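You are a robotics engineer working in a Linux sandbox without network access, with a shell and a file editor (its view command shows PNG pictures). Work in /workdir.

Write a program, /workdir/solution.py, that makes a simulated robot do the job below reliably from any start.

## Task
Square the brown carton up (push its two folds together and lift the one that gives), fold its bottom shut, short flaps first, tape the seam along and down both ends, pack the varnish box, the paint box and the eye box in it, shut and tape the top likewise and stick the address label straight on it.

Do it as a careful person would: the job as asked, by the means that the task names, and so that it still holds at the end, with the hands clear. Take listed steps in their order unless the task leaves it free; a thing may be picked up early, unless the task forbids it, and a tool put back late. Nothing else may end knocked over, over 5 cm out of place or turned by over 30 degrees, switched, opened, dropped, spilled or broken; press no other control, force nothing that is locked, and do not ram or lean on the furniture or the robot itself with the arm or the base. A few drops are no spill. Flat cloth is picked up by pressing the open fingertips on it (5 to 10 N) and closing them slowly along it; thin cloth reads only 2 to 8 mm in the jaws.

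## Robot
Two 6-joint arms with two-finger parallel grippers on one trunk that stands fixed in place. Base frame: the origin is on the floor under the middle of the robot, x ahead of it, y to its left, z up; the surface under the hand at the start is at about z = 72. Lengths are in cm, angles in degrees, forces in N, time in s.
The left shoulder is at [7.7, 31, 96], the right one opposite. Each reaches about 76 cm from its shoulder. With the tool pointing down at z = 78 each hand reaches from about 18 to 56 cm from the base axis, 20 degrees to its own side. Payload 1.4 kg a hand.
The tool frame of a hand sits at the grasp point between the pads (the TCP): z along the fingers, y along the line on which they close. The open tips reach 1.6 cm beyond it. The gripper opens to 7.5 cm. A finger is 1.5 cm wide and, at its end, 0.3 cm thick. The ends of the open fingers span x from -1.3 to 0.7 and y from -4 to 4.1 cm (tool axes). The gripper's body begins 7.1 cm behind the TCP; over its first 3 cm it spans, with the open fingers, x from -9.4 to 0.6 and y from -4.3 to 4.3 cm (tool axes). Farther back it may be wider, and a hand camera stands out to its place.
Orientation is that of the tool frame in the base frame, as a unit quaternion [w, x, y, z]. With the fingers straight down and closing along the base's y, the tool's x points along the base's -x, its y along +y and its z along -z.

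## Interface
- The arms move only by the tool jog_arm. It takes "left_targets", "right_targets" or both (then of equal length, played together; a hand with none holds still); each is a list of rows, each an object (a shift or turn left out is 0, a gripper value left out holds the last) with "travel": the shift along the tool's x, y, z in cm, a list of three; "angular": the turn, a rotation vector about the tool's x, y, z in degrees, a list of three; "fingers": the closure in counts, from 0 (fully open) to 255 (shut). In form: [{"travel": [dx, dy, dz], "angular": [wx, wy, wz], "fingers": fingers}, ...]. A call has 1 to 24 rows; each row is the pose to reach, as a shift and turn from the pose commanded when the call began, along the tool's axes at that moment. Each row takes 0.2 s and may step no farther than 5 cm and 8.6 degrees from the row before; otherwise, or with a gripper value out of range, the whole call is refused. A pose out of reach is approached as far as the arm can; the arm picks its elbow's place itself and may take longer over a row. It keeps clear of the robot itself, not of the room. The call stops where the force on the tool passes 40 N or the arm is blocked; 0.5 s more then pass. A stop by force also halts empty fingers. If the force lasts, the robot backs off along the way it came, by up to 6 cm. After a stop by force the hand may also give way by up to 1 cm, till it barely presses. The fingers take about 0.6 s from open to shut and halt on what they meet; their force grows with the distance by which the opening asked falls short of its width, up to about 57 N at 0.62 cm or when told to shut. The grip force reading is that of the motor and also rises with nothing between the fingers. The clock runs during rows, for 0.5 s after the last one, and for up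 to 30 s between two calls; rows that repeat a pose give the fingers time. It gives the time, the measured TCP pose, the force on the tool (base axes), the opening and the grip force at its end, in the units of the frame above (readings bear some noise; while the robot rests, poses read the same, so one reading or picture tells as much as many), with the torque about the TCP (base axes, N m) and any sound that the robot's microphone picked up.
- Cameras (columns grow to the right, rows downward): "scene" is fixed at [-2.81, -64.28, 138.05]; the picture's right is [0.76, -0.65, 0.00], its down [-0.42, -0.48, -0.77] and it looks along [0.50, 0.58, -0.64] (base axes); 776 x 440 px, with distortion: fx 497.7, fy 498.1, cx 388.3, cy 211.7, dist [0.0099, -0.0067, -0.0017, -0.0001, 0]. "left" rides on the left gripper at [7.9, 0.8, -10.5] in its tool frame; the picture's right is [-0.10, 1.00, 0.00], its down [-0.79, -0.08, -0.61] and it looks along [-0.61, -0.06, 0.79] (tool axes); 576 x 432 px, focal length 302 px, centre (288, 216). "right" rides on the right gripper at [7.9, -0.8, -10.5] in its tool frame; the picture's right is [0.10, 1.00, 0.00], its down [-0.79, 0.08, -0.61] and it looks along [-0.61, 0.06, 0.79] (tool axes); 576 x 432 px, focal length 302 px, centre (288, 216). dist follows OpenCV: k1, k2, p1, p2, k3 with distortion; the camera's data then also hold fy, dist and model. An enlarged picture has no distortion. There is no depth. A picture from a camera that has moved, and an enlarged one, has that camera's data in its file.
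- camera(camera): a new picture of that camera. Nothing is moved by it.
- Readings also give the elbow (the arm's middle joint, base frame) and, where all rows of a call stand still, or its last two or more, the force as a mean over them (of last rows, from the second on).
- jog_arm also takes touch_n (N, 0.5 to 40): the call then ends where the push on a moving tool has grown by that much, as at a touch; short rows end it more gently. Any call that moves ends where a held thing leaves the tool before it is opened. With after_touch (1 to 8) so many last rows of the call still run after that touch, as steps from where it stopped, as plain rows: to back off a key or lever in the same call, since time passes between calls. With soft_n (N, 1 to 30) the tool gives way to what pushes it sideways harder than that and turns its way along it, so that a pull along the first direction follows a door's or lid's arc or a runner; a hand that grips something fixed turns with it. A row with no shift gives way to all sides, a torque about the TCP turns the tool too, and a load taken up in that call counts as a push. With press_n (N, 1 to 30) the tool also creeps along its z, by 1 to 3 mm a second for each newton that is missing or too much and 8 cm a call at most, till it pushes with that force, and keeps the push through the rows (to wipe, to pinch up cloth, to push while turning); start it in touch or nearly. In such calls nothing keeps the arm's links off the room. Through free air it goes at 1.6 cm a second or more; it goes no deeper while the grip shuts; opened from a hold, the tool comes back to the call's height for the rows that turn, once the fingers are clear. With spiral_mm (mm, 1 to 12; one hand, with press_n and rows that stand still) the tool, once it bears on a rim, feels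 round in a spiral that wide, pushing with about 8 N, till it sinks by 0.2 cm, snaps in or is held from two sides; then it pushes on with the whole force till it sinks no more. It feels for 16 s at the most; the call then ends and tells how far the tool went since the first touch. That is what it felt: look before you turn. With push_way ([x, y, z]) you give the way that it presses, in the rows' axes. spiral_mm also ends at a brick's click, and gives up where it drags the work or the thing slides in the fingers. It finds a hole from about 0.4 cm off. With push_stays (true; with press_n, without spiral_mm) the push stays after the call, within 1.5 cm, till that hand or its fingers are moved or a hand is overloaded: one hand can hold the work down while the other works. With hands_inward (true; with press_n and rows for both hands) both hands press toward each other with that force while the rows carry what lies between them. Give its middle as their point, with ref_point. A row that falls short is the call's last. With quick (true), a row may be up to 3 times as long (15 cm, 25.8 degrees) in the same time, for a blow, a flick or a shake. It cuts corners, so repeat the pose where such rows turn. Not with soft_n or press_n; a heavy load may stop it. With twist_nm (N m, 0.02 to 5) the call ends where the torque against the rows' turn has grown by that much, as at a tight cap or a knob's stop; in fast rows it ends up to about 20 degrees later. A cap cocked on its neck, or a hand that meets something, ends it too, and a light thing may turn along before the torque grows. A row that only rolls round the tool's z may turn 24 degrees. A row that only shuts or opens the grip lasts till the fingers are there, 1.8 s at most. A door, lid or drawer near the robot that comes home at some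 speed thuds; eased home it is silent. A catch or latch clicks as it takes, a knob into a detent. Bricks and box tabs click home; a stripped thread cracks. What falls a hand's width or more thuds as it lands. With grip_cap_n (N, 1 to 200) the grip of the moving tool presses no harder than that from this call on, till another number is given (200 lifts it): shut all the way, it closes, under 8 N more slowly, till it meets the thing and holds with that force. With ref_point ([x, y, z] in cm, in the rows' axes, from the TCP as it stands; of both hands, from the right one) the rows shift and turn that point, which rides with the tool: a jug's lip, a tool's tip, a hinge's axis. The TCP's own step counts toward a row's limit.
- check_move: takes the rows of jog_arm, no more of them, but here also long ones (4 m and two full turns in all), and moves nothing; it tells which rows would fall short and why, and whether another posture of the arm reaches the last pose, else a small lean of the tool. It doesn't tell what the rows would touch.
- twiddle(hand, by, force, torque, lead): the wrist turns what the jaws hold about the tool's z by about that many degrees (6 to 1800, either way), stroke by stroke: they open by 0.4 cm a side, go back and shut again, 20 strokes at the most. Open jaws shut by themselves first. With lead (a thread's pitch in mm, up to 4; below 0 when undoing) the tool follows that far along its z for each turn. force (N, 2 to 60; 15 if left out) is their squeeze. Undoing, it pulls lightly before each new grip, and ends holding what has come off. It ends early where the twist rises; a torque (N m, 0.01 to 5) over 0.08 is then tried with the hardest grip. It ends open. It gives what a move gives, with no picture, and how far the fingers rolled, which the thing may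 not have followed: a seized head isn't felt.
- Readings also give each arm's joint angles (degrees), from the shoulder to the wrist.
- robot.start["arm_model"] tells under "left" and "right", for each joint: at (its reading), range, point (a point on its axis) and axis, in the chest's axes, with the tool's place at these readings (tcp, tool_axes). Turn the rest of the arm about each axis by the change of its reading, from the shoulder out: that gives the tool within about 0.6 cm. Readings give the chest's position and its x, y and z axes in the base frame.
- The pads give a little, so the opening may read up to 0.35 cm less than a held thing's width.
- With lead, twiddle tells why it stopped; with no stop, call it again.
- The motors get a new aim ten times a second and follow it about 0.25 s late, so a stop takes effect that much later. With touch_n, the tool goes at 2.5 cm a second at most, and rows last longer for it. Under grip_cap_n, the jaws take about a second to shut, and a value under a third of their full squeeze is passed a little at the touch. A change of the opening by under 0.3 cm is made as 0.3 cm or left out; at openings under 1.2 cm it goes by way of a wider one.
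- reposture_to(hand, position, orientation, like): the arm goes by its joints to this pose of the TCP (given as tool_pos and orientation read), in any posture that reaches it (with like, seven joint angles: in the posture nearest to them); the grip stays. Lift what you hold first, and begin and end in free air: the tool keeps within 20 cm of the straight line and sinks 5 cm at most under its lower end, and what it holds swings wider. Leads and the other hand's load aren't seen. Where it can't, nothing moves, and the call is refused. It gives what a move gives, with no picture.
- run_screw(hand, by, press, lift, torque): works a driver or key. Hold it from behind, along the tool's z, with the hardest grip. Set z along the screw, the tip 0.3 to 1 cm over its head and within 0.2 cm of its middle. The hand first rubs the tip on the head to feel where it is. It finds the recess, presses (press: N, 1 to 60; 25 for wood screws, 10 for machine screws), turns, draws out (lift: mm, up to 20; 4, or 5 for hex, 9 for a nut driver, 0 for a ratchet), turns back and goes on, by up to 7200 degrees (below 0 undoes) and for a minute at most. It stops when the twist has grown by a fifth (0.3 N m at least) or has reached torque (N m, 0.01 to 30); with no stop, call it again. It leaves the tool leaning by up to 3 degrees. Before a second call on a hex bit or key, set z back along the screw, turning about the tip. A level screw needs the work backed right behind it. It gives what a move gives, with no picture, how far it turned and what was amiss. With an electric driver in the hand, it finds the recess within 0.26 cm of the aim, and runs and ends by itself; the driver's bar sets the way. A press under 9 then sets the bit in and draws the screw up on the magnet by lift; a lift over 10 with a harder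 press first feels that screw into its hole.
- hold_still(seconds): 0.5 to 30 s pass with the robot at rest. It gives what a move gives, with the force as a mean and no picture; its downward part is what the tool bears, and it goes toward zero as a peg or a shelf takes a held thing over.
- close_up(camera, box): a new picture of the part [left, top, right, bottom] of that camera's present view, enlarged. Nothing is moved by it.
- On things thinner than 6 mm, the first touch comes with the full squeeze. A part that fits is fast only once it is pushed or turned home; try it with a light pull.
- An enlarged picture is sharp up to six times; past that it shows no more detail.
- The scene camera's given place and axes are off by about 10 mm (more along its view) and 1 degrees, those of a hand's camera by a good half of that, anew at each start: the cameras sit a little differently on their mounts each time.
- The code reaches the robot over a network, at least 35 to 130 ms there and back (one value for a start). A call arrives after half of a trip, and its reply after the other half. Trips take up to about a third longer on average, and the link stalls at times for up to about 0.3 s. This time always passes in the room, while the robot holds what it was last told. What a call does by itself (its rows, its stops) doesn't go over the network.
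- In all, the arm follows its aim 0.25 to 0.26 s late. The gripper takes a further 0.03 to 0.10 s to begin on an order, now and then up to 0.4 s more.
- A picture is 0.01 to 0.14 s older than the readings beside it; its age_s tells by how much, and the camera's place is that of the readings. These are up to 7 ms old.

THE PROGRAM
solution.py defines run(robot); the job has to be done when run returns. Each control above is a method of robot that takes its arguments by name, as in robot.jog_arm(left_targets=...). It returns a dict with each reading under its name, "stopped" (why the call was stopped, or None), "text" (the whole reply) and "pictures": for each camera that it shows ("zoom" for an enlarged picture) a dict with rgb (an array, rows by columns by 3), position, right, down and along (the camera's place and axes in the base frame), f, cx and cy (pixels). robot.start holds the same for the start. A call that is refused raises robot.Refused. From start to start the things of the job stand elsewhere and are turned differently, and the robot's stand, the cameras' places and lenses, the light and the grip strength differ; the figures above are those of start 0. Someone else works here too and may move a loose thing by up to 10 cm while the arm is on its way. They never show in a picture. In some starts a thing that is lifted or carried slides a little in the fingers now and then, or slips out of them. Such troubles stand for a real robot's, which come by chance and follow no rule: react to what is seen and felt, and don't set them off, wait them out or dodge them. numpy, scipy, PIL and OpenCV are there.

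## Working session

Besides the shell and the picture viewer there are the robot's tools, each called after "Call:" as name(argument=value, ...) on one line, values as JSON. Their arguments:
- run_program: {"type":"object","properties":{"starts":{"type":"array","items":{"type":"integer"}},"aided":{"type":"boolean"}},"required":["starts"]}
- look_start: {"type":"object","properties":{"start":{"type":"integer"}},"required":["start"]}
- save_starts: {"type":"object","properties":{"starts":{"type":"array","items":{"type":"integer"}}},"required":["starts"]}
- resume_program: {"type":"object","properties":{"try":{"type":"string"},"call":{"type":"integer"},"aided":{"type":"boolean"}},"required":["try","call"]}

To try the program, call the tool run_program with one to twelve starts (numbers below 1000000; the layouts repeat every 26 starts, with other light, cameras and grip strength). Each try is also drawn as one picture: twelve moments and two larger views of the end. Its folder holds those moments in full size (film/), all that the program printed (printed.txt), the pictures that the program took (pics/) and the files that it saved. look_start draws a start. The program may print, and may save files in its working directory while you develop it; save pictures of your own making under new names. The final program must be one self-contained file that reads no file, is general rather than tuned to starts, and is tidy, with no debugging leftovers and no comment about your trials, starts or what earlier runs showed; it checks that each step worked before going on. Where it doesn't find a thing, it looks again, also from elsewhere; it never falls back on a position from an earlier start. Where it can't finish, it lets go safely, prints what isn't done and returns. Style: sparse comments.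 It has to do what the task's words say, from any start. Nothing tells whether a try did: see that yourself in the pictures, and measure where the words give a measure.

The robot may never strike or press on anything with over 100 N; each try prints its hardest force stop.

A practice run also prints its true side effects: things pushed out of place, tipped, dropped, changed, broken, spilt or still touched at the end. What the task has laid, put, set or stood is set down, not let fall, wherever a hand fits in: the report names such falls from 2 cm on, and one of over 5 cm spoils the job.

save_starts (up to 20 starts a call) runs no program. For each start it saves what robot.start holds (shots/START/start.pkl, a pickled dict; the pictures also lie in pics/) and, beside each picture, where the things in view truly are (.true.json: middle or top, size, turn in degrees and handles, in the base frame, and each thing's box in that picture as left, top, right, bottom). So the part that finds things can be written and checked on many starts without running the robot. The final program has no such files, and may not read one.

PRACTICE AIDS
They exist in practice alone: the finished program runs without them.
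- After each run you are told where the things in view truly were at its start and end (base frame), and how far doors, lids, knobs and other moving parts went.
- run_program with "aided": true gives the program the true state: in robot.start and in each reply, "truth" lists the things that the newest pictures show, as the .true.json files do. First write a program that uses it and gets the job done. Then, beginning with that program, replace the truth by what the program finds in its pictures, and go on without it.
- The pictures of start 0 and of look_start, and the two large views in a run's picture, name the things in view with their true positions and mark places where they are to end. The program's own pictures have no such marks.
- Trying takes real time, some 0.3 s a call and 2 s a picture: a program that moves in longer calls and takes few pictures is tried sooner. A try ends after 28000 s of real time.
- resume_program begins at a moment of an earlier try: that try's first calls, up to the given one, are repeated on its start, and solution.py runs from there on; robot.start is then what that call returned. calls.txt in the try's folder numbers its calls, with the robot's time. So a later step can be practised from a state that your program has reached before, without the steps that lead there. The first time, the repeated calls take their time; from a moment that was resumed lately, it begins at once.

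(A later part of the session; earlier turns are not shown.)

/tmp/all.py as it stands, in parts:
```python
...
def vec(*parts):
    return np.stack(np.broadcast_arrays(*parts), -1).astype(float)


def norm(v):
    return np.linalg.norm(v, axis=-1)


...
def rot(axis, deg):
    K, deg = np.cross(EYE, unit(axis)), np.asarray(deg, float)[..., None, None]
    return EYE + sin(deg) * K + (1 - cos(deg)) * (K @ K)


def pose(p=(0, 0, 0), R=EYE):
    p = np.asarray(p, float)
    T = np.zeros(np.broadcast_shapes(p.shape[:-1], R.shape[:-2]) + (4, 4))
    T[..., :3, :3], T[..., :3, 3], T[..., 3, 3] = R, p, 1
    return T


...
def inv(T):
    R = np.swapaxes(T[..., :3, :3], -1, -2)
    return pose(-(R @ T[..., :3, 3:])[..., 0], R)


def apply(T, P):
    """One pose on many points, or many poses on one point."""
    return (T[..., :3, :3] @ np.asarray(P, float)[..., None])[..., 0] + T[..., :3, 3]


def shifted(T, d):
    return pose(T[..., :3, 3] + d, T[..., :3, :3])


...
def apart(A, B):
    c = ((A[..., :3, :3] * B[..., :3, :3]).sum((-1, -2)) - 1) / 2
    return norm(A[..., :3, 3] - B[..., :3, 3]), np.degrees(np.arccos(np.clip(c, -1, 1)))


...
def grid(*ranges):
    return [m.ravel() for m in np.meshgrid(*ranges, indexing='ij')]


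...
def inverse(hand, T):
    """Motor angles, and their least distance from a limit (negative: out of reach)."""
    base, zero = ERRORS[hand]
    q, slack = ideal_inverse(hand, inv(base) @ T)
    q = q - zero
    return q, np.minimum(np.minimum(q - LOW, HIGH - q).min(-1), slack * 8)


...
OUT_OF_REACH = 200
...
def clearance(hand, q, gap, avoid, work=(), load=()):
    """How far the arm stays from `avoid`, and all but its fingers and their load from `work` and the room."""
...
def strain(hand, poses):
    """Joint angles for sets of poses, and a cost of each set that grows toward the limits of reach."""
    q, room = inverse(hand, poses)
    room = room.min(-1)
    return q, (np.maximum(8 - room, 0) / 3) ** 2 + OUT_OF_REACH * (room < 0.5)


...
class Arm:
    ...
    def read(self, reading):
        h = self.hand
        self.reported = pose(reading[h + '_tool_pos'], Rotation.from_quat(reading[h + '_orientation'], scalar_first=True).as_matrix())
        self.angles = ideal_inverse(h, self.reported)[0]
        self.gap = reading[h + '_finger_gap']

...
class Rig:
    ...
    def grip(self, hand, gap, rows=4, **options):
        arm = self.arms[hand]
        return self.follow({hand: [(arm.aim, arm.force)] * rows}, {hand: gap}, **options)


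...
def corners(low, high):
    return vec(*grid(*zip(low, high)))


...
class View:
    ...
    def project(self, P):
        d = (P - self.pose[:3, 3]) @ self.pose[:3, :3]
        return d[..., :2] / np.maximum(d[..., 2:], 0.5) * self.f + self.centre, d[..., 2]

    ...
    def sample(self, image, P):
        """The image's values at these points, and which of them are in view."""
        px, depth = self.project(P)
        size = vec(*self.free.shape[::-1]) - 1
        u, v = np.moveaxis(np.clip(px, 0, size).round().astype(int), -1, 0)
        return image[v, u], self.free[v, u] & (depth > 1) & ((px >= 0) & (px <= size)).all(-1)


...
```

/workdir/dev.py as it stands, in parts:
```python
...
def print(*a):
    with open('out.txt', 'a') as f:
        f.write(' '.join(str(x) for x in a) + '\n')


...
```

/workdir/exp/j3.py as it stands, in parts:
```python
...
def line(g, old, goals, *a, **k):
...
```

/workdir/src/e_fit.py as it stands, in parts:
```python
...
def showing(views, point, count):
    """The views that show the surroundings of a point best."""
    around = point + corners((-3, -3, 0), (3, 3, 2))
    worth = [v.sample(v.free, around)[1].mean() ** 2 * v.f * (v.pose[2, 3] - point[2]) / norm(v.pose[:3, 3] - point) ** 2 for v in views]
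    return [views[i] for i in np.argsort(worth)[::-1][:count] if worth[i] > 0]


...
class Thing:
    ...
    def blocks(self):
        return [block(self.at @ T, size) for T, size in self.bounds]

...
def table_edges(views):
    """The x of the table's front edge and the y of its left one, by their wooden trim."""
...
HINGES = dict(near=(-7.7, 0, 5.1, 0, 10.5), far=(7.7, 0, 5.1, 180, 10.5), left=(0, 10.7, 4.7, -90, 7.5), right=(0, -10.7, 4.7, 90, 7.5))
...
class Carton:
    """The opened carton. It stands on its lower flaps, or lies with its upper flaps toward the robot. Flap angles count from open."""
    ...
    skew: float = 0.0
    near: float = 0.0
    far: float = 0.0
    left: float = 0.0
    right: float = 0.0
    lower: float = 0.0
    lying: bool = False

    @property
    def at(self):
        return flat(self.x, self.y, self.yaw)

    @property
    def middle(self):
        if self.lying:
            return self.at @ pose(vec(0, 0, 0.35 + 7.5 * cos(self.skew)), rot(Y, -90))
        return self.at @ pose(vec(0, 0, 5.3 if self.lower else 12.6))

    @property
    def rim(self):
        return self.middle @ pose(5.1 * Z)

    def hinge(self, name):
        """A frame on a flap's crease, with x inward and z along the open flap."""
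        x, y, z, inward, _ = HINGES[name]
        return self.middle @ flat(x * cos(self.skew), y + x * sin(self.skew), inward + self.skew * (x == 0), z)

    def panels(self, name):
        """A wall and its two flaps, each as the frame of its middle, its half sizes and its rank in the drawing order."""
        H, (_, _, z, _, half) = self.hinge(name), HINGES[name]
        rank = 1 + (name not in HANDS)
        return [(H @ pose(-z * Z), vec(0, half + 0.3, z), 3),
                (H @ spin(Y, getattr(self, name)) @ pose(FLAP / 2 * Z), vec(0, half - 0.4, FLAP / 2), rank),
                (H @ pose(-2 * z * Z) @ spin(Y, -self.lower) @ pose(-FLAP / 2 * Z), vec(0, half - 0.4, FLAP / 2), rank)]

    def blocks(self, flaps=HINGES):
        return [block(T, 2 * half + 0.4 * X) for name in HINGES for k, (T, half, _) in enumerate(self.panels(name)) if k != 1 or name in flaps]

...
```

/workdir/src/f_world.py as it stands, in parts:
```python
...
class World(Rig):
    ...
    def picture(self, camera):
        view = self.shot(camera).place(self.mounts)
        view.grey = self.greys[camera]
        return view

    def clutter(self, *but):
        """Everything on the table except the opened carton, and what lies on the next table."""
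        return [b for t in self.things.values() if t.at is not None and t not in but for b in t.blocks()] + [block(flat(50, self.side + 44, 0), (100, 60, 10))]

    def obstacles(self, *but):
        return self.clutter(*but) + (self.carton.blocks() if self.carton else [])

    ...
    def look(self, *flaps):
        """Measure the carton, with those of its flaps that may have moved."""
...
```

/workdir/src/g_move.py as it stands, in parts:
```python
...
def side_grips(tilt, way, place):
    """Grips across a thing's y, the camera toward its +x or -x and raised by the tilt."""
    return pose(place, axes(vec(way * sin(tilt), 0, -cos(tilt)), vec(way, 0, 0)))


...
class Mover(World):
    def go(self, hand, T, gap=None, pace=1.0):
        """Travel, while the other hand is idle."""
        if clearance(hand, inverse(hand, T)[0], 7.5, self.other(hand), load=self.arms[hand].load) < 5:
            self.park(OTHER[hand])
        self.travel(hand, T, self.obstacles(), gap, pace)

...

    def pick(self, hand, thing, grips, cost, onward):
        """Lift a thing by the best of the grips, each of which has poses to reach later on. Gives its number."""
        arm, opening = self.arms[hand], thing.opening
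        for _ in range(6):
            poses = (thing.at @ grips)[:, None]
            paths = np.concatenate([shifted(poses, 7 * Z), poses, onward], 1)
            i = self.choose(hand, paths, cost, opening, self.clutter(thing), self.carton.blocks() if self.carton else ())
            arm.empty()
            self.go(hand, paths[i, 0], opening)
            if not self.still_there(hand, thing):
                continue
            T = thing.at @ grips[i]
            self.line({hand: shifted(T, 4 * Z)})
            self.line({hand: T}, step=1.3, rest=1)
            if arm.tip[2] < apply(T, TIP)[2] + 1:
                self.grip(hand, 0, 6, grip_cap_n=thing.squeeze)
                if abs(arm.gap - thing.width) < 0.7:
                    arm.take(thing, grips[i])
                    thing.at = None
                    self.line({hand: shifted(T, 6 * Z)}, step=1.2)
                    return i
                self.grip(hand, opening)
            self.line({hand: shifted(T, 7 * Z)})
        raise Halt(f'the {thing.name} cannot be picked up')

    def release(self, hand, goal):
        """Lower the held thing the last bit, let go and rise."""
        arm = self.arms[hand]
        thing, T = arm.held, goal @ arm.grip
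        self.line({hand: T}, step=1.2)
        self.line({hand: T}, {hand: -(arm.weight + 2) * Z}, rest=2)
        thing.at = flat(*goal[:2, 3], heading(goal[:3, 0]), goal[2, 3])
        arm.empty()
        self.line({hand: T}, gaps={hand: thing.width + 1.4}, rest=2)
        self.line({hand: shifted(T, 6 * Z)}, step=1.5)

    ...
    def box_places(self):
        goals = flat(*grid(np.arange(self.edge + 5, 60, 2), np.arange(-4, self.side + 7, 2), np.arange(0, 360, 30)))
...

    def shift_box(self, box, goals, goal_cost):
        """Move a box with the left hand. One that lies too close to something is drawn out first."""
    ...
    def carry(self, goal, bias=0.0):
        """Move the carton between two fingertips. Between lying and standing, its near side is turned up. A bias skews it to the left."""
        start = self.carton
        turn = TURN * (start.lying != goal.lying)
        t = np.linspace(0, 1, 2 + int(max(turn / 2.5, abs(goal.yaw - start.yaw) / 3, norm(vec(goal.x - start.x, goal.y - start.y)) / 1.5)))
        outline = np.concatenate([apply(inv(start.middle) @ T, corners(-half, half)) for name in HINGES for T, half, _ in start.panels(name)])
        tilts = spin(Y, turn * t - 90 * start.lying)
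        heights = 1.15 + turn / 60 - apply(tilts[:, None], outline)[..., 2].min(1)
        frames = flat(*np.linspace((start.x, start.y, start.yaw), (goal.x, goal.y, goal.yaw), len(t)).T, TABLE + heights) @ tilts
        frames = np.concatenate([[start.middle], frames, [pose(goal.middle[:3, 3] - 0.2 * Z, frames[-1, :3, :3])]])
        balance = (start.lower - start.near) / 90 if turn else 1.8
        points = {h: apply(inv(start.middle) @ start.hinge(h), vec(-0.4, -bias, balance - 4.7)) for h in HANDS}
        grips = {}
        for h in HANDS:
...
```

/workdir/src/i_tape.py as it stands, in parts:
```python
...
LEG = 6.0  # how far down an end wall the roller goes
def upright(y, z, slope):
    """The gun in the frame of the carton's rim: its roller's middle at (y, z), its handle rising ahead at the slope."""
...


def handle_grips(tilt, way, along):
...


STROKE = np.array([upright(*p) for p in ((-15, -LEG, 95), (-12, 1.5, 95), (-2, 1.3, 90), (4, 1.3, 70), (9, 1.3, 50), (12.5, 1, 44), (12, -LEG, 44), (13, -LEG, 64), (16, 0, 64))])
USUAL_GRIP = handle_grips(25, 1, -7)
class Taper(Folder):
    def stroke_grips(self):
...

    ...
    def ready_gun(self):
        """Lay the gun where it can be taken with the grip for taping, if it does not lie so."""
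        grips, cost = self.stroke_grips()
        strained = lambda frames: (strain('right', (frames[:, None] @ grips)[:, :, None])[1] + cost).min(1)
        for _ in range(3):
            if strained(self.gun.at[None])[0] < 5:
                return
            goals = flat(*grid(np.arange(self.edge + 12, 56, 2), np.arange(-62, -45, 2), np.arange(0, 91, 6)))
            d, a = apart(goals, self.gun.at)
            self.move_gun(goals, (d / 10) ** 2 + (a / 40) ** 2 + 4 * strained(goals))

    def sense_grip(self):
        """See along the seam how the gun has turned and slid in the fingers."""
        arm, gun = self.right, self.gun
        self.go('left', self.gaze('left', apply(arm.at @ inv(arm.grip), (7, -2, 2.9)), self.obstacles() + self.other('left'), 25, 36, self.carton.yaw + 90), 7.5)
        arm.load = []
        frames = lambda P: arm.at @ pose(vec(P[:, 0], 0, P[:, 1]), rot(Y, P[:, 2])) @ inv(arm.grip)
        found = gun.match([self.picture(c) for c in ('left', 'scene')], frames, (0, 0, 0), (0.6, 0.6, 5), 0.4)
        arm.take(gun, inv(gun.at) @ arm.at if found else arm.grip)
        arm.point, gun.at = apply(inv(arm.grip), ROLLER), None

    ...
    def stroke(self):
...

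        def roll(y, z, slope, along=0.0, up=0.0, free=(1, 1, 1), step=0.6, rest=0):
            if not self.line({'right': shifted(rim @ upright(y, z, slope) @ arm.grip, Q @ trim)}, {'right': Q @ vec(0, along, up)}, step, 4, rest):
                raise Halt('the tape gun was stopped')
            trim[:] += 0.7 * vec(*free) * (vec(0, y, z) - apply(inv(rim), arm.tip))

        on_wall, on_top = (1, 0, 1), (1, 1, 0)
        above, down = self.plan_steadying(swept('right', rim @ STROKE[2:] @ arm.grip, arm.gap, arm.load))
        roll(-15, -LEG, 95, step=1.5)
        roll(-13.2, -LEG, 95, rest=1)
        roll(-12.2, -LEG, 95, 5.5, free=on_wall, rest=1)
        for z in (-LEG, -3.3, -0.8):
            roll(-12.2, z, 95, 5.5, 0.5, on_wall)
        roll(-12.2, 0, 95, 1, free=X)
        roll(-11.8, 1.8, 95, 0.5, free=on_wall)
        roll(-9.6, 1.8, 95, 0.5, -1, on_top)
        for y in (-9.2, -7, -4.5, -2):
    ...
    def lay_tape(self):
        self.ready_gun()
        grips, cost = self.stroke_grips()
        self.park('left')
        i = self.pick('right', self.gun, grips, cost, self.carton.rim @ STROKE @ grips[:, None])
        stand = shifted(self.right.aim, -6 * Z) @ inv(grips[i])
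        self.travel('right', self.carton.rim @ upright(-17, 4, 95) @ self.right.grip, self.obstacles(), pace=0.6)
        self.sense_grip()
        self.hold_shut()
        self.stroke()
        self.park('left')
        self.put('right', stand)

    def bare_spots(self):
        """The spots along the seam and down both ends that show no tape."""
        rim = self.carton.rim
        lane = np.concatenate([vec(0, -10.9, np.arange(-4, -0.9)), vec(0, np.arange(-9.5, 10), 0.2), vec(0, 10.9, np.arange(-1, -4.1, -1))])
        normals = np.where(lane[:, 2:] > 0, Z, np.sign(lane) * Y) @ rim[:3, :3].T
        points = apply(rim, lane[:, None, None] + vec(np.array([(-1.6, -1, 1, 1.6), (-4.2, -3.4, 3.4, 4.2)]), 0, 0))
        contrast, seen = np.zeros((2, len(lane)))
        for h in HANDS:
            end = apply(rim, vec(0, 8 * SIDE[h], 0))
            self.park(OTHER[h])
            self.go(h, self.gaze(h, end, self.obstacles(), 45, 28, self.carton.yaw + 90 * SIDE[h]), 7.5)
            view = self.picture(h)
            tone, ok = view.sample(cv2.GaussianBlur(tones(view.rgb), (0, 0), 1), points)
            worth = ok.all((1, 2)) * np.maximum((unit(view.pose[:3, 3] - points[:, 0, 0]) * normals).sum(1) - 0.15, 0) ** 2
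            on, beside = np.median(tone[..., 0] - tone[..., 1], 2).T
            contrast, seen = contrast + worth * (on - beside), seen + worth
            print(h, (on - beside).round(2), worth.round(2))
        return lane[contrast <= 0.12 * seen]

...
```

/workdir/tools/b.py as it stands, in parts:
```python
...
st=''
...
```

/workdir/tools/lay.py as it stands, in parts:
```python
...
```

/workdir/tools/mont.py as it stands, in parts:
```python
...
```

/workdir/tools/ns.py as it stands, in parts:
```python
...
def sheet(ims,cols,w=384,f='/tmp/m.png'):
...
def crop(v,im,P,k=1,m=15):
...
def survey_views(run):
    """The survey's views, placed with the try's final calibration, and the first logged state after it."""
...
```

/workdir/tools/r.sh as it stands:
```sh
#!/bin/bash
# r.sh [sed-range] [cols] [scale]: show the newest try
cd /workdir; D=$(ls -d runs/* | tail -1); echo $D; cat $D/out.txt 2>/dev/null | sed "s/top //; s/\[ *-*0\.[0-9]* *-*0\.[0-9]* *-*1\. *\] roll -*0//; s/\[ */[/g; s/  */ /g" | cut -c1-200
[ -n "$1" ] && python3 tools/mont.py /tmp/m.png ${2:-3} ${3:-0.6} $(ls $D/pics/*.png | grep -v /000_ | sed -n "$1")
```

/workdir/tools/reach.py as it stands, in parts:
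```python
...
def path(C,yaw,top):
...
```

Call:
resume_program(try="061_start28", call=251, aided=true)

```text
start 28: the program ran to its end; ended at 587 s after 35 calls; force stops 0; side effects: order gun is still touched; picture: runs/064_start28/film.png
truly, at the start (base frame, cm): brown carton middle [51.1, -21.2, 72.2], turned -70.0 degrees; varnish box middle [41.7, 8.4, 74.1], turned -131.0 degrees; brown carton inside top [46.9, -22.7, 79.8], turned -70.0 degrees; paint box middle [56.0, 20.3, 73.6], turned 82.0 degrees; eye box middle [45.1, 21.2, 73.4], turned 25.0 degrees; address label middle [53.0, 3.0, 79.5], turned -104.0 degrees; brown carton left bottom flap middle [42.0, -21.3, 72.8], turned to 0.0 degrees (shut 90.0, open 0.0); brown carton front bottom flap middle [42.7, -24.2, 72.2], turned to 0.0 degrees (shut 90.0, open 0.0); brown carton left wall middle [50.1, -18.4, 72.8], turned to 2.0 degrees (shut 90.0, open 0.0); brown carton left top flap middle [58.1, -15.6, 72.8], turned to 0.0 degrees (shut 90.0, open 0.0); label feeder middle [55.6, 2.4, 75.7], turned -104.0 degrees; brown carton back bottom flap middle [47.7, -38.3, 73.1], turned to 0.0 degrees (shut 90.0, open 0.0); brown carton front top flap middle [59.4, -18.3, 72.2], turned to 0.0 degrees (shut 90.0, open 0.0); brown carton back wall middle [56.1, -35.4, 73.1], turned to 178.0 degrees (shut 90.0, open 0.0); brown carton right bottom flap middle [49.1, -41.1, 72.4], turned to -0.0 degrees (shut 90.0, open 0.0); brown carton back top flap middle [64.5, -32.4, 73.1], turned to 0.0 degrees (shut 90.0, open 0.0)
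truly, at the end (base frame, cm): brown carton middle [38.4, -21.9, 84.6], turned -50.0 degrees; varnish box middle [41.7, 8.4, 74.1], turned -131.0 degrees; brown carton inside top [44.3, -17.0, 89.1], turned -50.0 degrees; paint box middle [56.0, 20.3, 73.6], turned 82.0 degrees; eye box middle [45.1, 21.2, 73.4], turned 25.0 degrees; address label middle [53.0, 3.0, 79.5], turned -104.0 degrees; red tape gun middle [52.6, -56.0, 81.5], turned 24.0 degrees; doll back middle [47.8, -92.5, 73.2], turned -90.0 degrees; doll chest middle [57.8, -92.5, 72.8], turned -90.0 degrees; brown carton right wall middle [51.2, -25.2, 84.6], turned to 89.5 degrees (shut 90.0, open 0.0); brown carton right top flap middle [51.2, -25.2, 76.2], turned to -0.0 degrees (shut 90.0, open 0.0); gift tray middle [35.3, 55.0, 73.7], turned -90.0 degrees; brown carton right bottom flap middle [48.8, -22.3, 89.6], turned to 86.5 degrees (shut 90.0, open 0.0); brown carton front top flap middle [38.4, -21.9, 75.8], turned to 0.2 degrees (shut 90.0, open 0.0); doll head middle [47.8, -102.5, 75.0], turned -90.0 degrees; brown carton front bottom flap middle [40.0, -20.5, 92.9], turned to 34.0 degrees (shut 90.0, open 0.0)
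truly, parts that move: brown carton left bottom flap turns from 90 (shut) to 0 (open) degrees: 0 at the start, 0 to 111.9 on the way, 85.7 at the end; brown carton front bottom flap turns from 90 (shut) to 0 (open) degrees: 0 at the start, -2.2 to 85.7 on the way, 34 at the end; brown carton left wall turns from 90 (shut) to 0 (open) degrees: 2 at the start, 2 to 135 on the way, 89.5 at the end; brown carton left top flap turns from 90 (shut) to 0 (open) degrees: 0 at the start, 0 to 12.2 on the way, 1.3 at the end; brown carton back bottom flap turns from 90 (shut) to 0 (open) degrees: 0 at the start, -1.1 to 87.3 on the way, 41.7 at the end; brown carton front top flap turns from 90 (shut) to 0 (open) degrees: 0 at the start, -2.1 to 1.5 on the way, 0.2 at the end; brown carton back wall turns from 90 (shut) to 0 (open) degrees: 178 at the start, 45 to 178 on the way, 90.5 at the end; brown carton right bottom flap turns from 90 (shut) to 0 (open) degrees: -0 at the start, -0 to 107.2 on the way, 86.5 at the end
```

```bash
cd /workdir && tools/r.sh; D=$(ls -d runs/* | tail -1); python3 tools/mont.py /tmp/m.png 2 0.9 $(ls $D/pics/*.png | tail -4)
```

```text
runs/064_start28
== tape call 251 t 510.1
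251 > carry (44.0 -17.0) yaw 40.0 skew -0.6 n36 f42 l84 r87
265 SEEN (44.2 -16.9) yaw 40.5 skew -0.9 n37 f42 l83 r86 like 0.87 1s | TRUE (44.3 -16.9 z84.6) yaw 40.2 skew -0.5 up -1.00 Bb=42 Bf=34 Bl=86 Br=86
265 > pick right tape gun
268 seen tape gun True [145.31 0.69] err 1.0 -0.2 yaw 0.4
273 > release right [52. -56.]
278 > pick right tape gun
282 seen tape gun True [65. 0.54] err 0.3 -0.4 yaw 0.9
HALT Halt('the right hand cannot reach its work') [('tape', 1609), ('lay_tape', 1571), ('travel', 1689), ('travel', 455), ('follow', 410), ('command', 379)]
```

View /tmp/m.png

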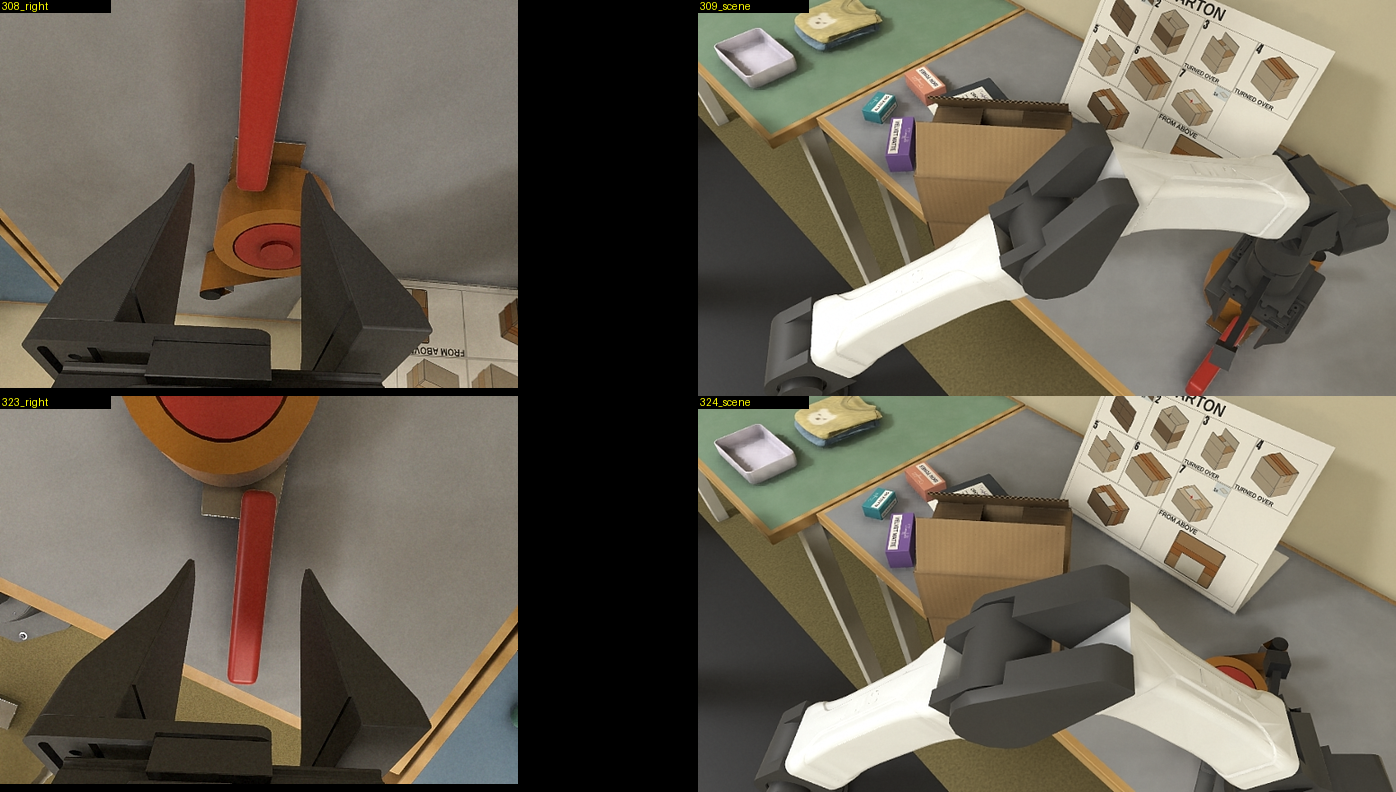

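```bash
cd /workdir && python3 - <<'E'
p='src/i_tape.py';s=open(p).read()
s=s.replace("for p in ((-15, -LEG, 95), (-12, 1.5, 95),","for p in ((-14.5, 1, 95), (-14.5, -LEG, 95),")
s=s.replace("self.carton.rim @ upright(-17, 4, 95) @ self.right.grip","self.carton.rim @ STROKE[0] @ self.right.grip")
s=s.replace("roll(-15, -LEG, 95, step=1.5)","roll(-14.5, -LEG, 95, step=1.5)")
s=s.replace("frames, (0, 0, 0), (0.6, 0.6, 5), 0.4)","frames, (0, 0, 0), (0.6, 0.6, 5), 0.4, hidden=[self.carton.outline])")
open(p,'w').write(s)
p='src/e_fit.py';s=open(p).read()
s=s.replace("""    def hinge(self, name):""","""    @property
    def outline(self):
        return np.concatenate([apply(T, corners(-half, half)) for name in HINGES for T, half, _ in self.panels(name)])

    def hinge(self, name):""")
open(p,'w').write(s)
p='src/g_move.py';s=open(p).read()
s=s.replace("outline = np.concatenate([apply(inv(start.middle) @ T, corners(-half, half)) for name in HINGES for T, half, _ in start.panels(name)])","outline = apply(inv(start.middle), start.outline)")
open(p,'w').write(s)
E
python3 tools/b.py exp/j3.py; python3 tools/dry.py all | grep -v "^--- \|'left'\] \['f'" | cut -c1-150;  python3 tools/b.py exp/j3.py 061_start28 end tape
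```

```text
  score 20 ['left'] ['stroke', 'plan_steadying'] 25 [-0.9 -1.4] z [-0.17 -0.94 -0.31] x [-0.12  0.33 -0.94]
  score 61 ['left', 'right'] ['fake', 'station'] 16 7 [1.6 1.8 4.9 5.1] [1.8 1.8 5.4 5.4] z [ 0.65 -0.69 -0.31] x [-0.41  0.02 -0.91]
10 > slide paint box [40.6 -0.8] {'left': array([[ 0. ,  0. ,  3.2],
0 > slide eye box [40.5  3.9] {'left': array([[ 0. ,  0. ,  2.8],
13 > slide eye box [41.4 -1.1] {'left': array([[ 0. ,  0. ,  2.8],
0 > slide paint box [44.3  2.6] {'left': array([[ 0. ,  0. ,  3.2],
0 > slide paint box [38.   2.8] {'left': array([[ 0. ,  0. ,  3.2],
  score 278 ['right'] ['f', 'pick'] -17 [2.6 1.2 5.1 4.4] z [ 0.14  0.1  -0.98] x [0.79 0.59 0.17]
HALT Halt('the right hand cannot reach its work') [('tape', 1613), ('lay_tape', 1570), ('ready_gun', 1493), ('move_gun', 1482), ('shift', 1141), ('pic
10 > slide paint box [35.6  1.8] {'left': array([[ 0. ,  0. ,  3.2],
18 > slide paint box [35.6  1.8] {'left': array([[ 0. ,  0. ,  3.2],
061_start28 call 251
```

Call:
resume_program(try="061_start28", call=251, aided=true)

```text
start 28: the program ran to its end; ended at 712 s after 92 calls; force stops 0; side effects: none; picture: runs/065_start28/film.png
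truly, at the start (base frame, cm): brown carton middle [51.1, -21.2, 72.2], turned -70.0 degrees; varnish box middle [41.7, 8.4, 74.1], turned -131.0 degrees; brown carton inside top [46.9, -22.7, 79.8], turned -70.0 degrees; paint box middle [56.0, 20.3, 73.6], turned 82.0 degrees; eye box middle [45.1, 21.2, 73.4], turned 25.0 degrees; address label middle [53.0, 3.0, 79.5], turned -104.0 degrees; brown carton left bottom flap middle [42.0, -21.3, 72.8], turned to 0.0 degrees (shut 90.0, open 0.0); brown carton front bottom flap middle [42.7, -24.2, 72.2], turned to 0.0 degrees (shut 90.0, open 0.0); brown carton left wall middle [50.1, -18.4, 72.8], turned to 2.0 degrees (shut 90.0, open 0.0); brown carton left top flap middle [58.1, -15.6, 72.8], turned to 0.0 degrees (shut 90.0, open 0.0); label feeder middle [55.6, 2.4, 75.7], turned -104.0 degrees; brown carton back bottom flap middle [47.7, -38.3, 73.1], turned to 0.0 degrees (shut 90.0, open 0.0); brown carton front top flap middle [59.4, -18.3, 72.2], turned to 0.0 degrees (shut 90.0, open 0.0); brown carton back wall middle [56.1, -35.4, 73.1], turned to 178.0 degrees (shut 90.0, open 0.0); brown carton right bottom flap middle [49.1, -41.1, 72.4], turned to -0.0 degrees (shut 90.0, open 0.0); brown carton back top flap middle [64.5, -32.4, 73.1], turned to 0.0 degrees (shut 90.0, open 0.0)
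truly, at the end (base frame, cm): brown carton middle [38.6, -21.8, 84.6], turned -49.0 degrees; brown carton inside top [44.4, -16.8, 89.1], turned -49.0 degrees; address label middle [53.0, 3.0, 79.5], turned -104.0 degrees; brown carton right bottom flap middle [48.9, -22.0, 89.3], turned to 90.0 degrees (shut 90.0, open 0.0); brown carton front bottom flap middle [41.5, -19.3, 89.7], turned to 90.3 degrees (shut 90.0, open 0.0); brown carton right wall middle [51.4, -24.9, 84.6], turned to 89.8 degrees (shut 90.0, open 0.0); brown carton back bottom flap middle [47.4, -14.3, 89.7], turned to 90.3 degrees (shut 90.0, open 0.0); brown carton left bottom flap middle [39.9, -11.6, 89.3], turned to 90.0 degrees (shut 90.0, open 0.0); brown carton right top flap middle [51.4, -24.9, 76.2], turned to -0.0 degrees (shut 90.0, open 0.0); brown carton back wall middle [50.3, -11.8, 84.6], turned to 90.2 degrees (shut 90.0, open 0.0); brown carton front top flap middle [38.7, -21.8, 75.8], turned to 0.8 degrees (shut 90.0, open 0.0); brown carton left wall middle [37.5, -8.7, 84.6], turned to 89.8 degrees (shut 90.0, open 0.0); red tape gun middle [51.5, -56.4, 74.9], turned 24.0 degrees; brown carton back top flap middle [50.2, -11.9, 75.8], turned to 1.5 degrees (shut 90.0, open 0.0); gift tray middle [35.3, 55.0, 73.7], turned -90.0 degrees; brown carton left top flap middle [37.5, -8.8, 76.2], turned to 1.3 degrees (shut 90.0, open 0.0)
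truly, parts that move: brown carton left bottom flap turns from 90 (shut) to 0 (open) degrees: 0 at the start, 0 to 90 on the way, 90 at the end; brown carton front bottom flap turns from 90 (shut) to 0 (open) degrees: 0 at the start, 0 to 90.3 on the way, 90.3 at the end; brown carton left wall turns from 90 (shut) to 0 (open) degrees: 2 at the start, 2 to 89.9 on the way, 89.8 at the end; brown carton left top flap turns from 90 (shut) to 0 (open) degrees: 0 at the start, 0 to 1.3 on the way, 1.3 at the end; brown carton back bottom flap turns from 90 (shut) to 0 (open) degrees: 0 at the start, 0 to 90.3 on the way, 90.3 at the end; brown carton front top flap turns from 90 (shut) to 0 (open) degrees: 0 at the start, 0 to 1.6 on the way, 0.8 at the end; brown carton back wall turns from 90 (shut) to 0 (open) degrees: 178 at the start, 90.1 to 178 on the way, 90.2 at the end; brown carton right bottom flap turns from 90 (shut) to 0 (open) degrees: -0 at the start, -0 to 90 on the way, 90 at the end
```

```bash
cd /workdir && tools/r.sh; D=$(ls -d runs/* | tail -1); python3 tools/mont.py /tmp/m.png 2 0.9 $(ls $D/pics/*.png | tail -4)
```

```text
runs/065_start28
== tape call 251 t 510.1
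251 > carry (44.0 -17.0) yaw 40.0 skew -0.6 n36 f42 l84 r87
265 SEEN (44.3 -16.8) yaw 40.5 skew -0.8 n34 f43 l84 r86 like 0.88 1s | TRUE (44.3 -16.8 z84.6) yaw 40.2 skew -0.5 up -1.00 Bb=42 Bf=34 Bl=86 Br=86
265 > pick right tape gun
268 seen tape gun True [144.78 0.68] err 1.1 -0.1 yaw 0.4
273 > release right [52. -56.]
278 > pick right tape gun
282 seen tape gun True [78.01 0.51] err 0.3 -0.3 yaw 0.5
291 seen tape gun True [186.06 0.64] err 0.6 -2.4 yaw 10.6
 grip change [0.04 0. 0.65] [0. -0.88 -0. ] roller err (gun axes) [-0.17 -0.26 0.63]
332 > release right [51.9 -56.3]
== ends call 336 t 692.8
left [0.56 0.54 0.55 0.56 0.57 0.55 0.56 0.57 0.59 0.6 0.61 0.62 0.62 0.64 0.65 0.66 0.67 0.68 0.69 0.7 0.72 0.73 0.74 0.75 0.84 0.83 0.83 0.84] [0. 0. 0. 0. 0.12 0.13 0.14 0.14 0.15 0.16 0.17 0.18 0.
right [0.1 0.11 0.08 0.12 0.79 0.78 0.77 0.77 0.79 0.77 0.77 0.76 0.78 0.74 0.74 0.75 0.73 0.7 0.69 0.67 0.68 0.68 0.67 0.68 0.63 0.54 0.02 -0.02] [0.01 0.01 0.01 0.01 0.5 0.48 0.47 0.45 0.43 0.42 0.4
bare [[0.0, -10.9, -4.0], [0.0, -10.9, -3.0], [0.0, -10.9, -2.0]]
== end call 343 t 712.2
```

View /tmp/m.png

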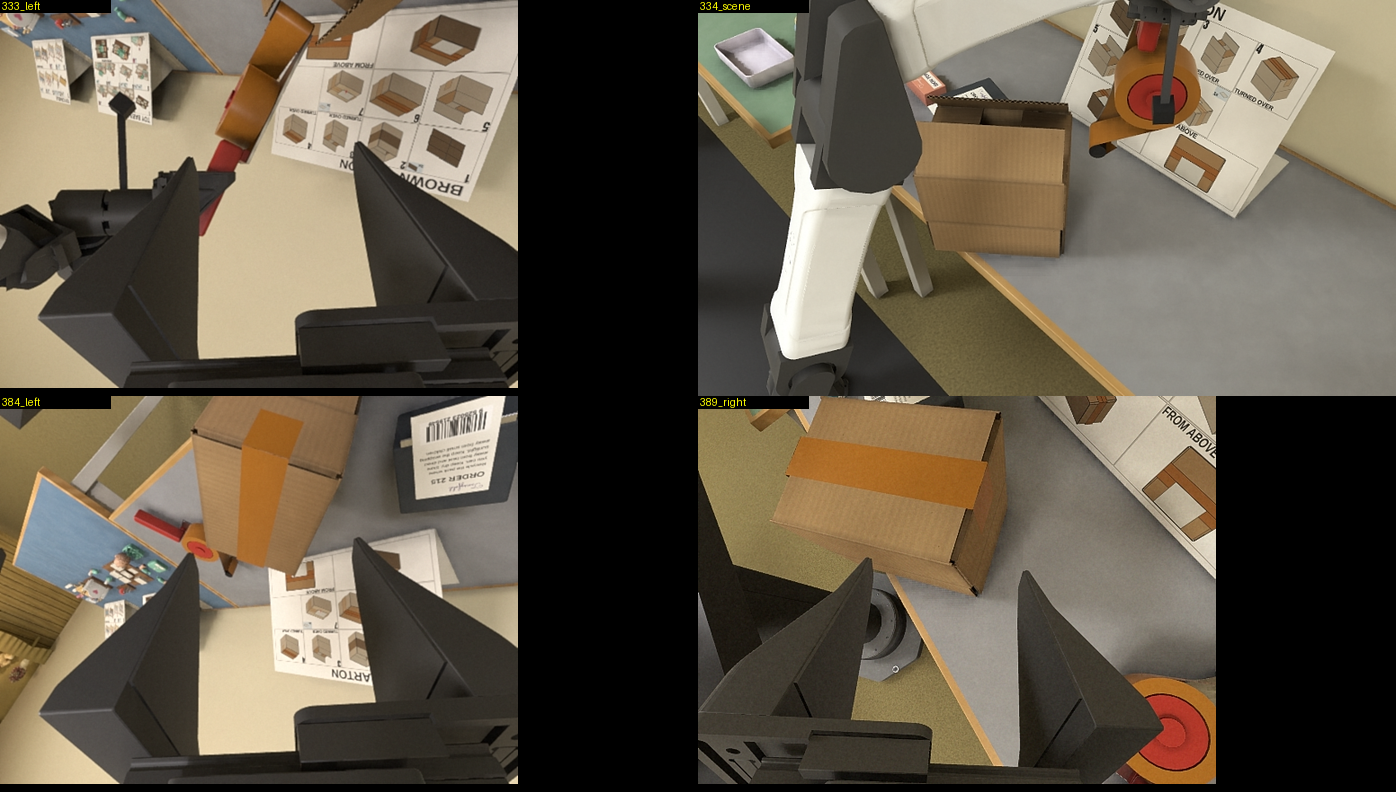

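```bash
cd /workdir
cat > /tmp/a.py <<'E'
import sys;sys.path.insert(0,'/workdir/tools')
from ns import *
ims=[]
V,e=survey_views('061_start28')
L=e['things']['leaflet']@pose(vec(-9.65,0,0),rot(Y,26.8))
v,u=np.meshgrid(np.linspace(29.7,0,594),np.linspace(21,-21,840),indexing='ij')
P=apply(L,vec(0,u,v))
best=sorted(V,key=lambda w:-w.sample(w.free,P[::20,::20])[1].mean()*w.f/norm(w.pose[:3,3]-P[300,400]))[0]
px=best.project(P)[0].astype(np.float32);ims.append(cv2.remap(best.rgb,px[...,0],px[...,1],cv2.INTER_CUBIC))
F=e['things']['label feeder'];P=apply(F,corners((-9,-6,0),(6,6,8)))
for w in showing(V,F[:3,3]+5*Z,3): ims.append(crop(w,w.rgb,P,m=5))
sheet(ims,2,700)
E
python3 /tmp/a.py; grep -h -o '"name": "[^"]*label[^}]*}' shots/2/pics/*.true.json | sort -u | head; grep -h -o '"name": "goal[^}]*}' shots/*/pics/*.true.json | head -3
```

```text
"name": "address label", "centre": [53.0, 3.0, 79.5], "size": [7.6, 11.4, 0.0], "yaw": -104.0, "tilt": 0, "foot_top_z": [79.4, 79.6], "box": [0, 269, 63, 323]}
"name": "address label", "centre": [53.0, 3.0, 79.5], "size": [7.6, 11.4, 0.0], "yaw": -104.0, "tilt": 0, "foot_top_z": [79.4, 79.6], "box": [310, 178, 362, 222]}
"name": "address label", "centre": [53.0, 3.0, 79.5], "size": [7.6, 11.4, 0.0], "yaw": -104.0, "tilt": 0, "foot_top_z": [79.4, 79.6], "box": [401, 233, 447, 266]}
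"name": "label feeder", "centre": [55.6, 2.3, 75.7], "size": [12.0, 11.8, 7.5], "yaw": -104.0, "tilt": 0, "foot_top_z": [72.0, 79.5], "box": [0, 250, 100, 331]}
"name": "label feeder", "centre": [55.6, 2.3, 75.7], "size": [12.0, 11.8, 7.5], "yaw": -104.0, "tilt": 0, "foot_top_z": [72.0, 79.5], "box": [296, 169, 359, 233]}
"name": "label feeder", "centre": [55.6, 2.3, 75.7], "size": [12.0, 11.8, 7.5], "yaw": -104.0, "tilt": 0, "foot_top_z": [72.0, 79.5], "box": [341, 220, 444, 291]}
```

View /tmp/m.png

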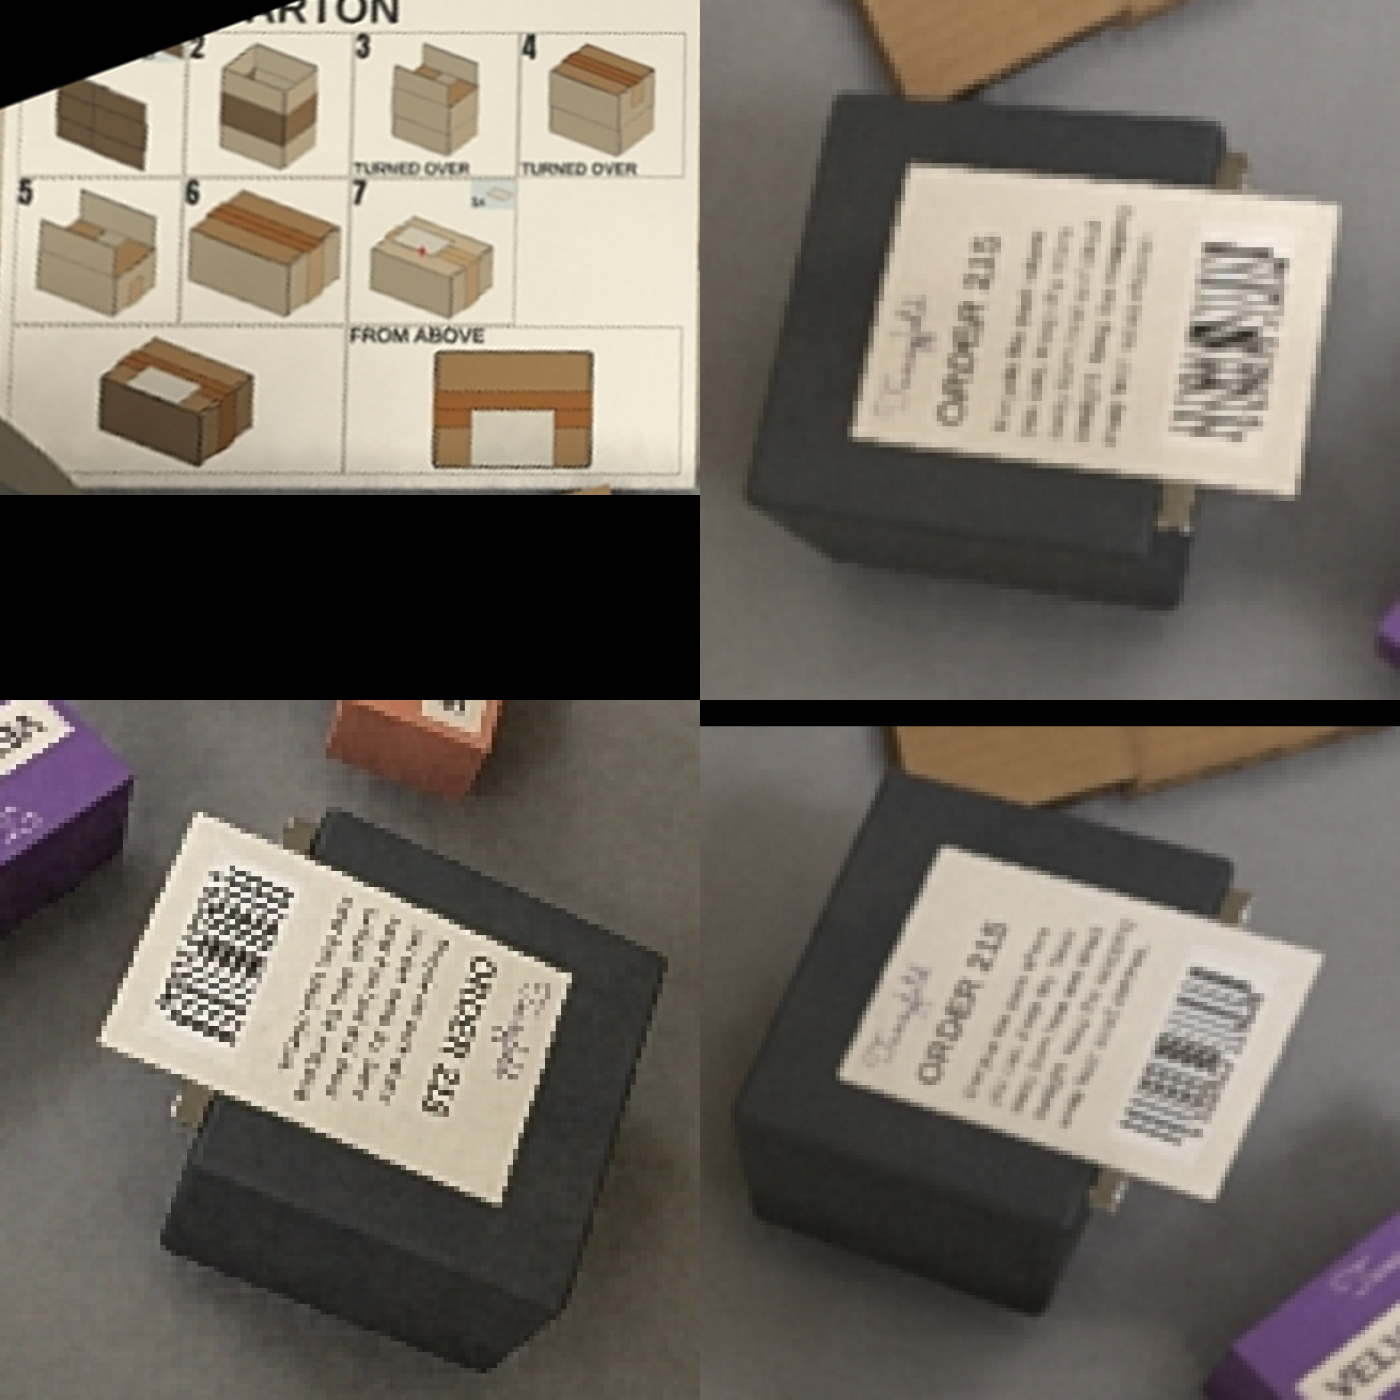

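```bash
cd /workdir && python3 - <<'E'
p='src/g_move.py';s=open(p).read()
s=s.replace('''    def pick(self''','''    def awkward(self, hand, thing, frames, grips):
        """For each of these frames of a thing, the cost of taking it there by the easiest grip."""
        q, cost = strain(hand, shifted((frames[:, None] @ grips)[:, :, None], vec(0, 0, (0, 7))))
        near = cost < OUT_OF_REACH
        if near.any():
            cost[near] += 2 * np.maximum(2.5 - clearance(hand, q[near], thing.opening, self.obstacles(thing)).min(1), 0) ** 2
        return cost.min(1)

    def pick(self''')
open(p,'w').write(s)
p='src/i_tape.py';s=open(p).read()
s=s.replace('''        grips, cost = self.stroke_grips()
        strained = lambda frames: (strain('right', (frames[:, None] @ grips)[:, :, None])[1] + cost).min(1)
        for _ in range(3):
            if strained(self.gun.at[None])[0] < 5:
                return
''','''        strained = lambda frames: self.awkward('right', self.gun, frames, handle_grips(vec(20, 25), 1, -7))
        for _ in range(3):
            if strained(self.gun.at[None])[0] < 5:
                return
''')
s=s.replace("            print(h, (on - beside).round(2), worth.round(2))\n","")
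open(p,'w').write(s)
E
cat > src/j_pack.py <<'E'


# ----------------------------------------------------------------- packing

# Where each box goes: across the carton, how high it lies, and how far the hand leans in from the wall.
PLACES = {'varnish box': (3.8, 0.7, -8), 'paint box': (-3.5, 0.7, 7), 'eye box': (-3.0, 3.9, 3)}


class Packer(Taper):
    def turn_over(self):
        for lying in (True, False):
            self.carry(Carton(**self.fold_place, lower=90, lying=lying))
            self.look(*HINGES)

    def pack_box(self, box):
        x, z, lean = PLACES[box.name]
        tilt, way, along, y = grid(np.arange(10, 26, 5), (-1, 1), np.linspace(-1, 1, 3) * (box.high[0] - 2.6), np.arange(-4, 4.1, 0.5))
        grips = side_grips(tilt, way, vec(along, 0, box.grip_height))
        for _ in range(3):
            strained = lambda frames: self.awkward('right', box, frames, side_grips(20, vec(-1, 1), vec(0, 0, box.grip_height)))
            if strained(box.at[None])[0] < 4:
                break
            goals, cost = self.box_places()
            self.shift_box(box, goals, cost + apart(goals, box.at)[0] / 20 + 4 * strained(goals))
        carton = self.look(*HINGES)
        goals = carton.at @ pose(vec(x, y, z + 0.3), rot(Y, lean) @ rot(Z, -90 * way))
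        way_in = shifted((goals @ grips)[:, None], vec(0, 0, (20 - z, 11, 6, 3, 0)))
        room = clearance('right', inverse('right', way_in)[0], box.width + 1, self.clutter(box), carton.blocks()).min(1)
        cost = 4 * np.maximum(2 - room, 0) ** 2 + (along / 2) ** 2 + (y / 4) ** 2 + ((tilt - 18) / 10) ** 2
        i = self.pick('right', box, grips, cost, way_in, [])
        print('  pack', tilt[i], way[i], along[i], y[i], room[i].round(1))
        self.go('right', way_in[i, 0], pace=0.7)
        self.line({'right': way_in[i, 3]}, step=1.2)
        self.release('right', goals[i])
        self.line({'right': way_in[i, 0]}, step=1.5)
        self.picture('right')
        box.at = None

    def pack(self):
        for box in self.boxes:
            self.pack_box(box)
E
python3 - <<'E'
p='/workdir/src/g_move.py';s=open(p).read()
a=s.index('    def pick(');b=s.index('    def release(')
print(s[a:b])
E
```

```text
    def pick(self, hand, thing, grips, cost, onward):
        """Lift a thing by the best of the grips, each of which has poses to reach later on. Gives its number."""
        arm, opening = self.arms[hand], thing.opening
        for _ in range(6):
            poses = (thing.at @ grips)[:, None]
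            paths = np.concatenate([shifted(poses, 7 * Z), poses, onward], 1)
            i = self.choose(hand, paths, cost, opening, self.clutter(thing), self.carton.blocks() if self.carton else ())
            arm.empty()
            self.go(hand, paths[i, 0], opening)
            if not self.still_there(hand, thing):
                continue
            T = thing.at @ grips[i]
            self.line({hand: shifted(T, 4 * Z)})
            self.line({hand: T}, step=1.3, rest=1)
            if arm.tip[2] < apply(T, TIP)[2] + 1:
                self.grip(hand, 0, 6, grip_cap_n=thing.squeeze)
                if abs(arm.gap - thing.width) < 0.7:
                    arm.take(thing, grips[i])
                    thing.at = None
                    self.line({hand: shifted(T, 6 * Z)}, step=1.2)
                    return i
                self.grip(hand, opening)
            self.line({hand: shifted(T, 7 * Z)})
        raise Halt(f'the {thing.name} cannot be picked up')
```

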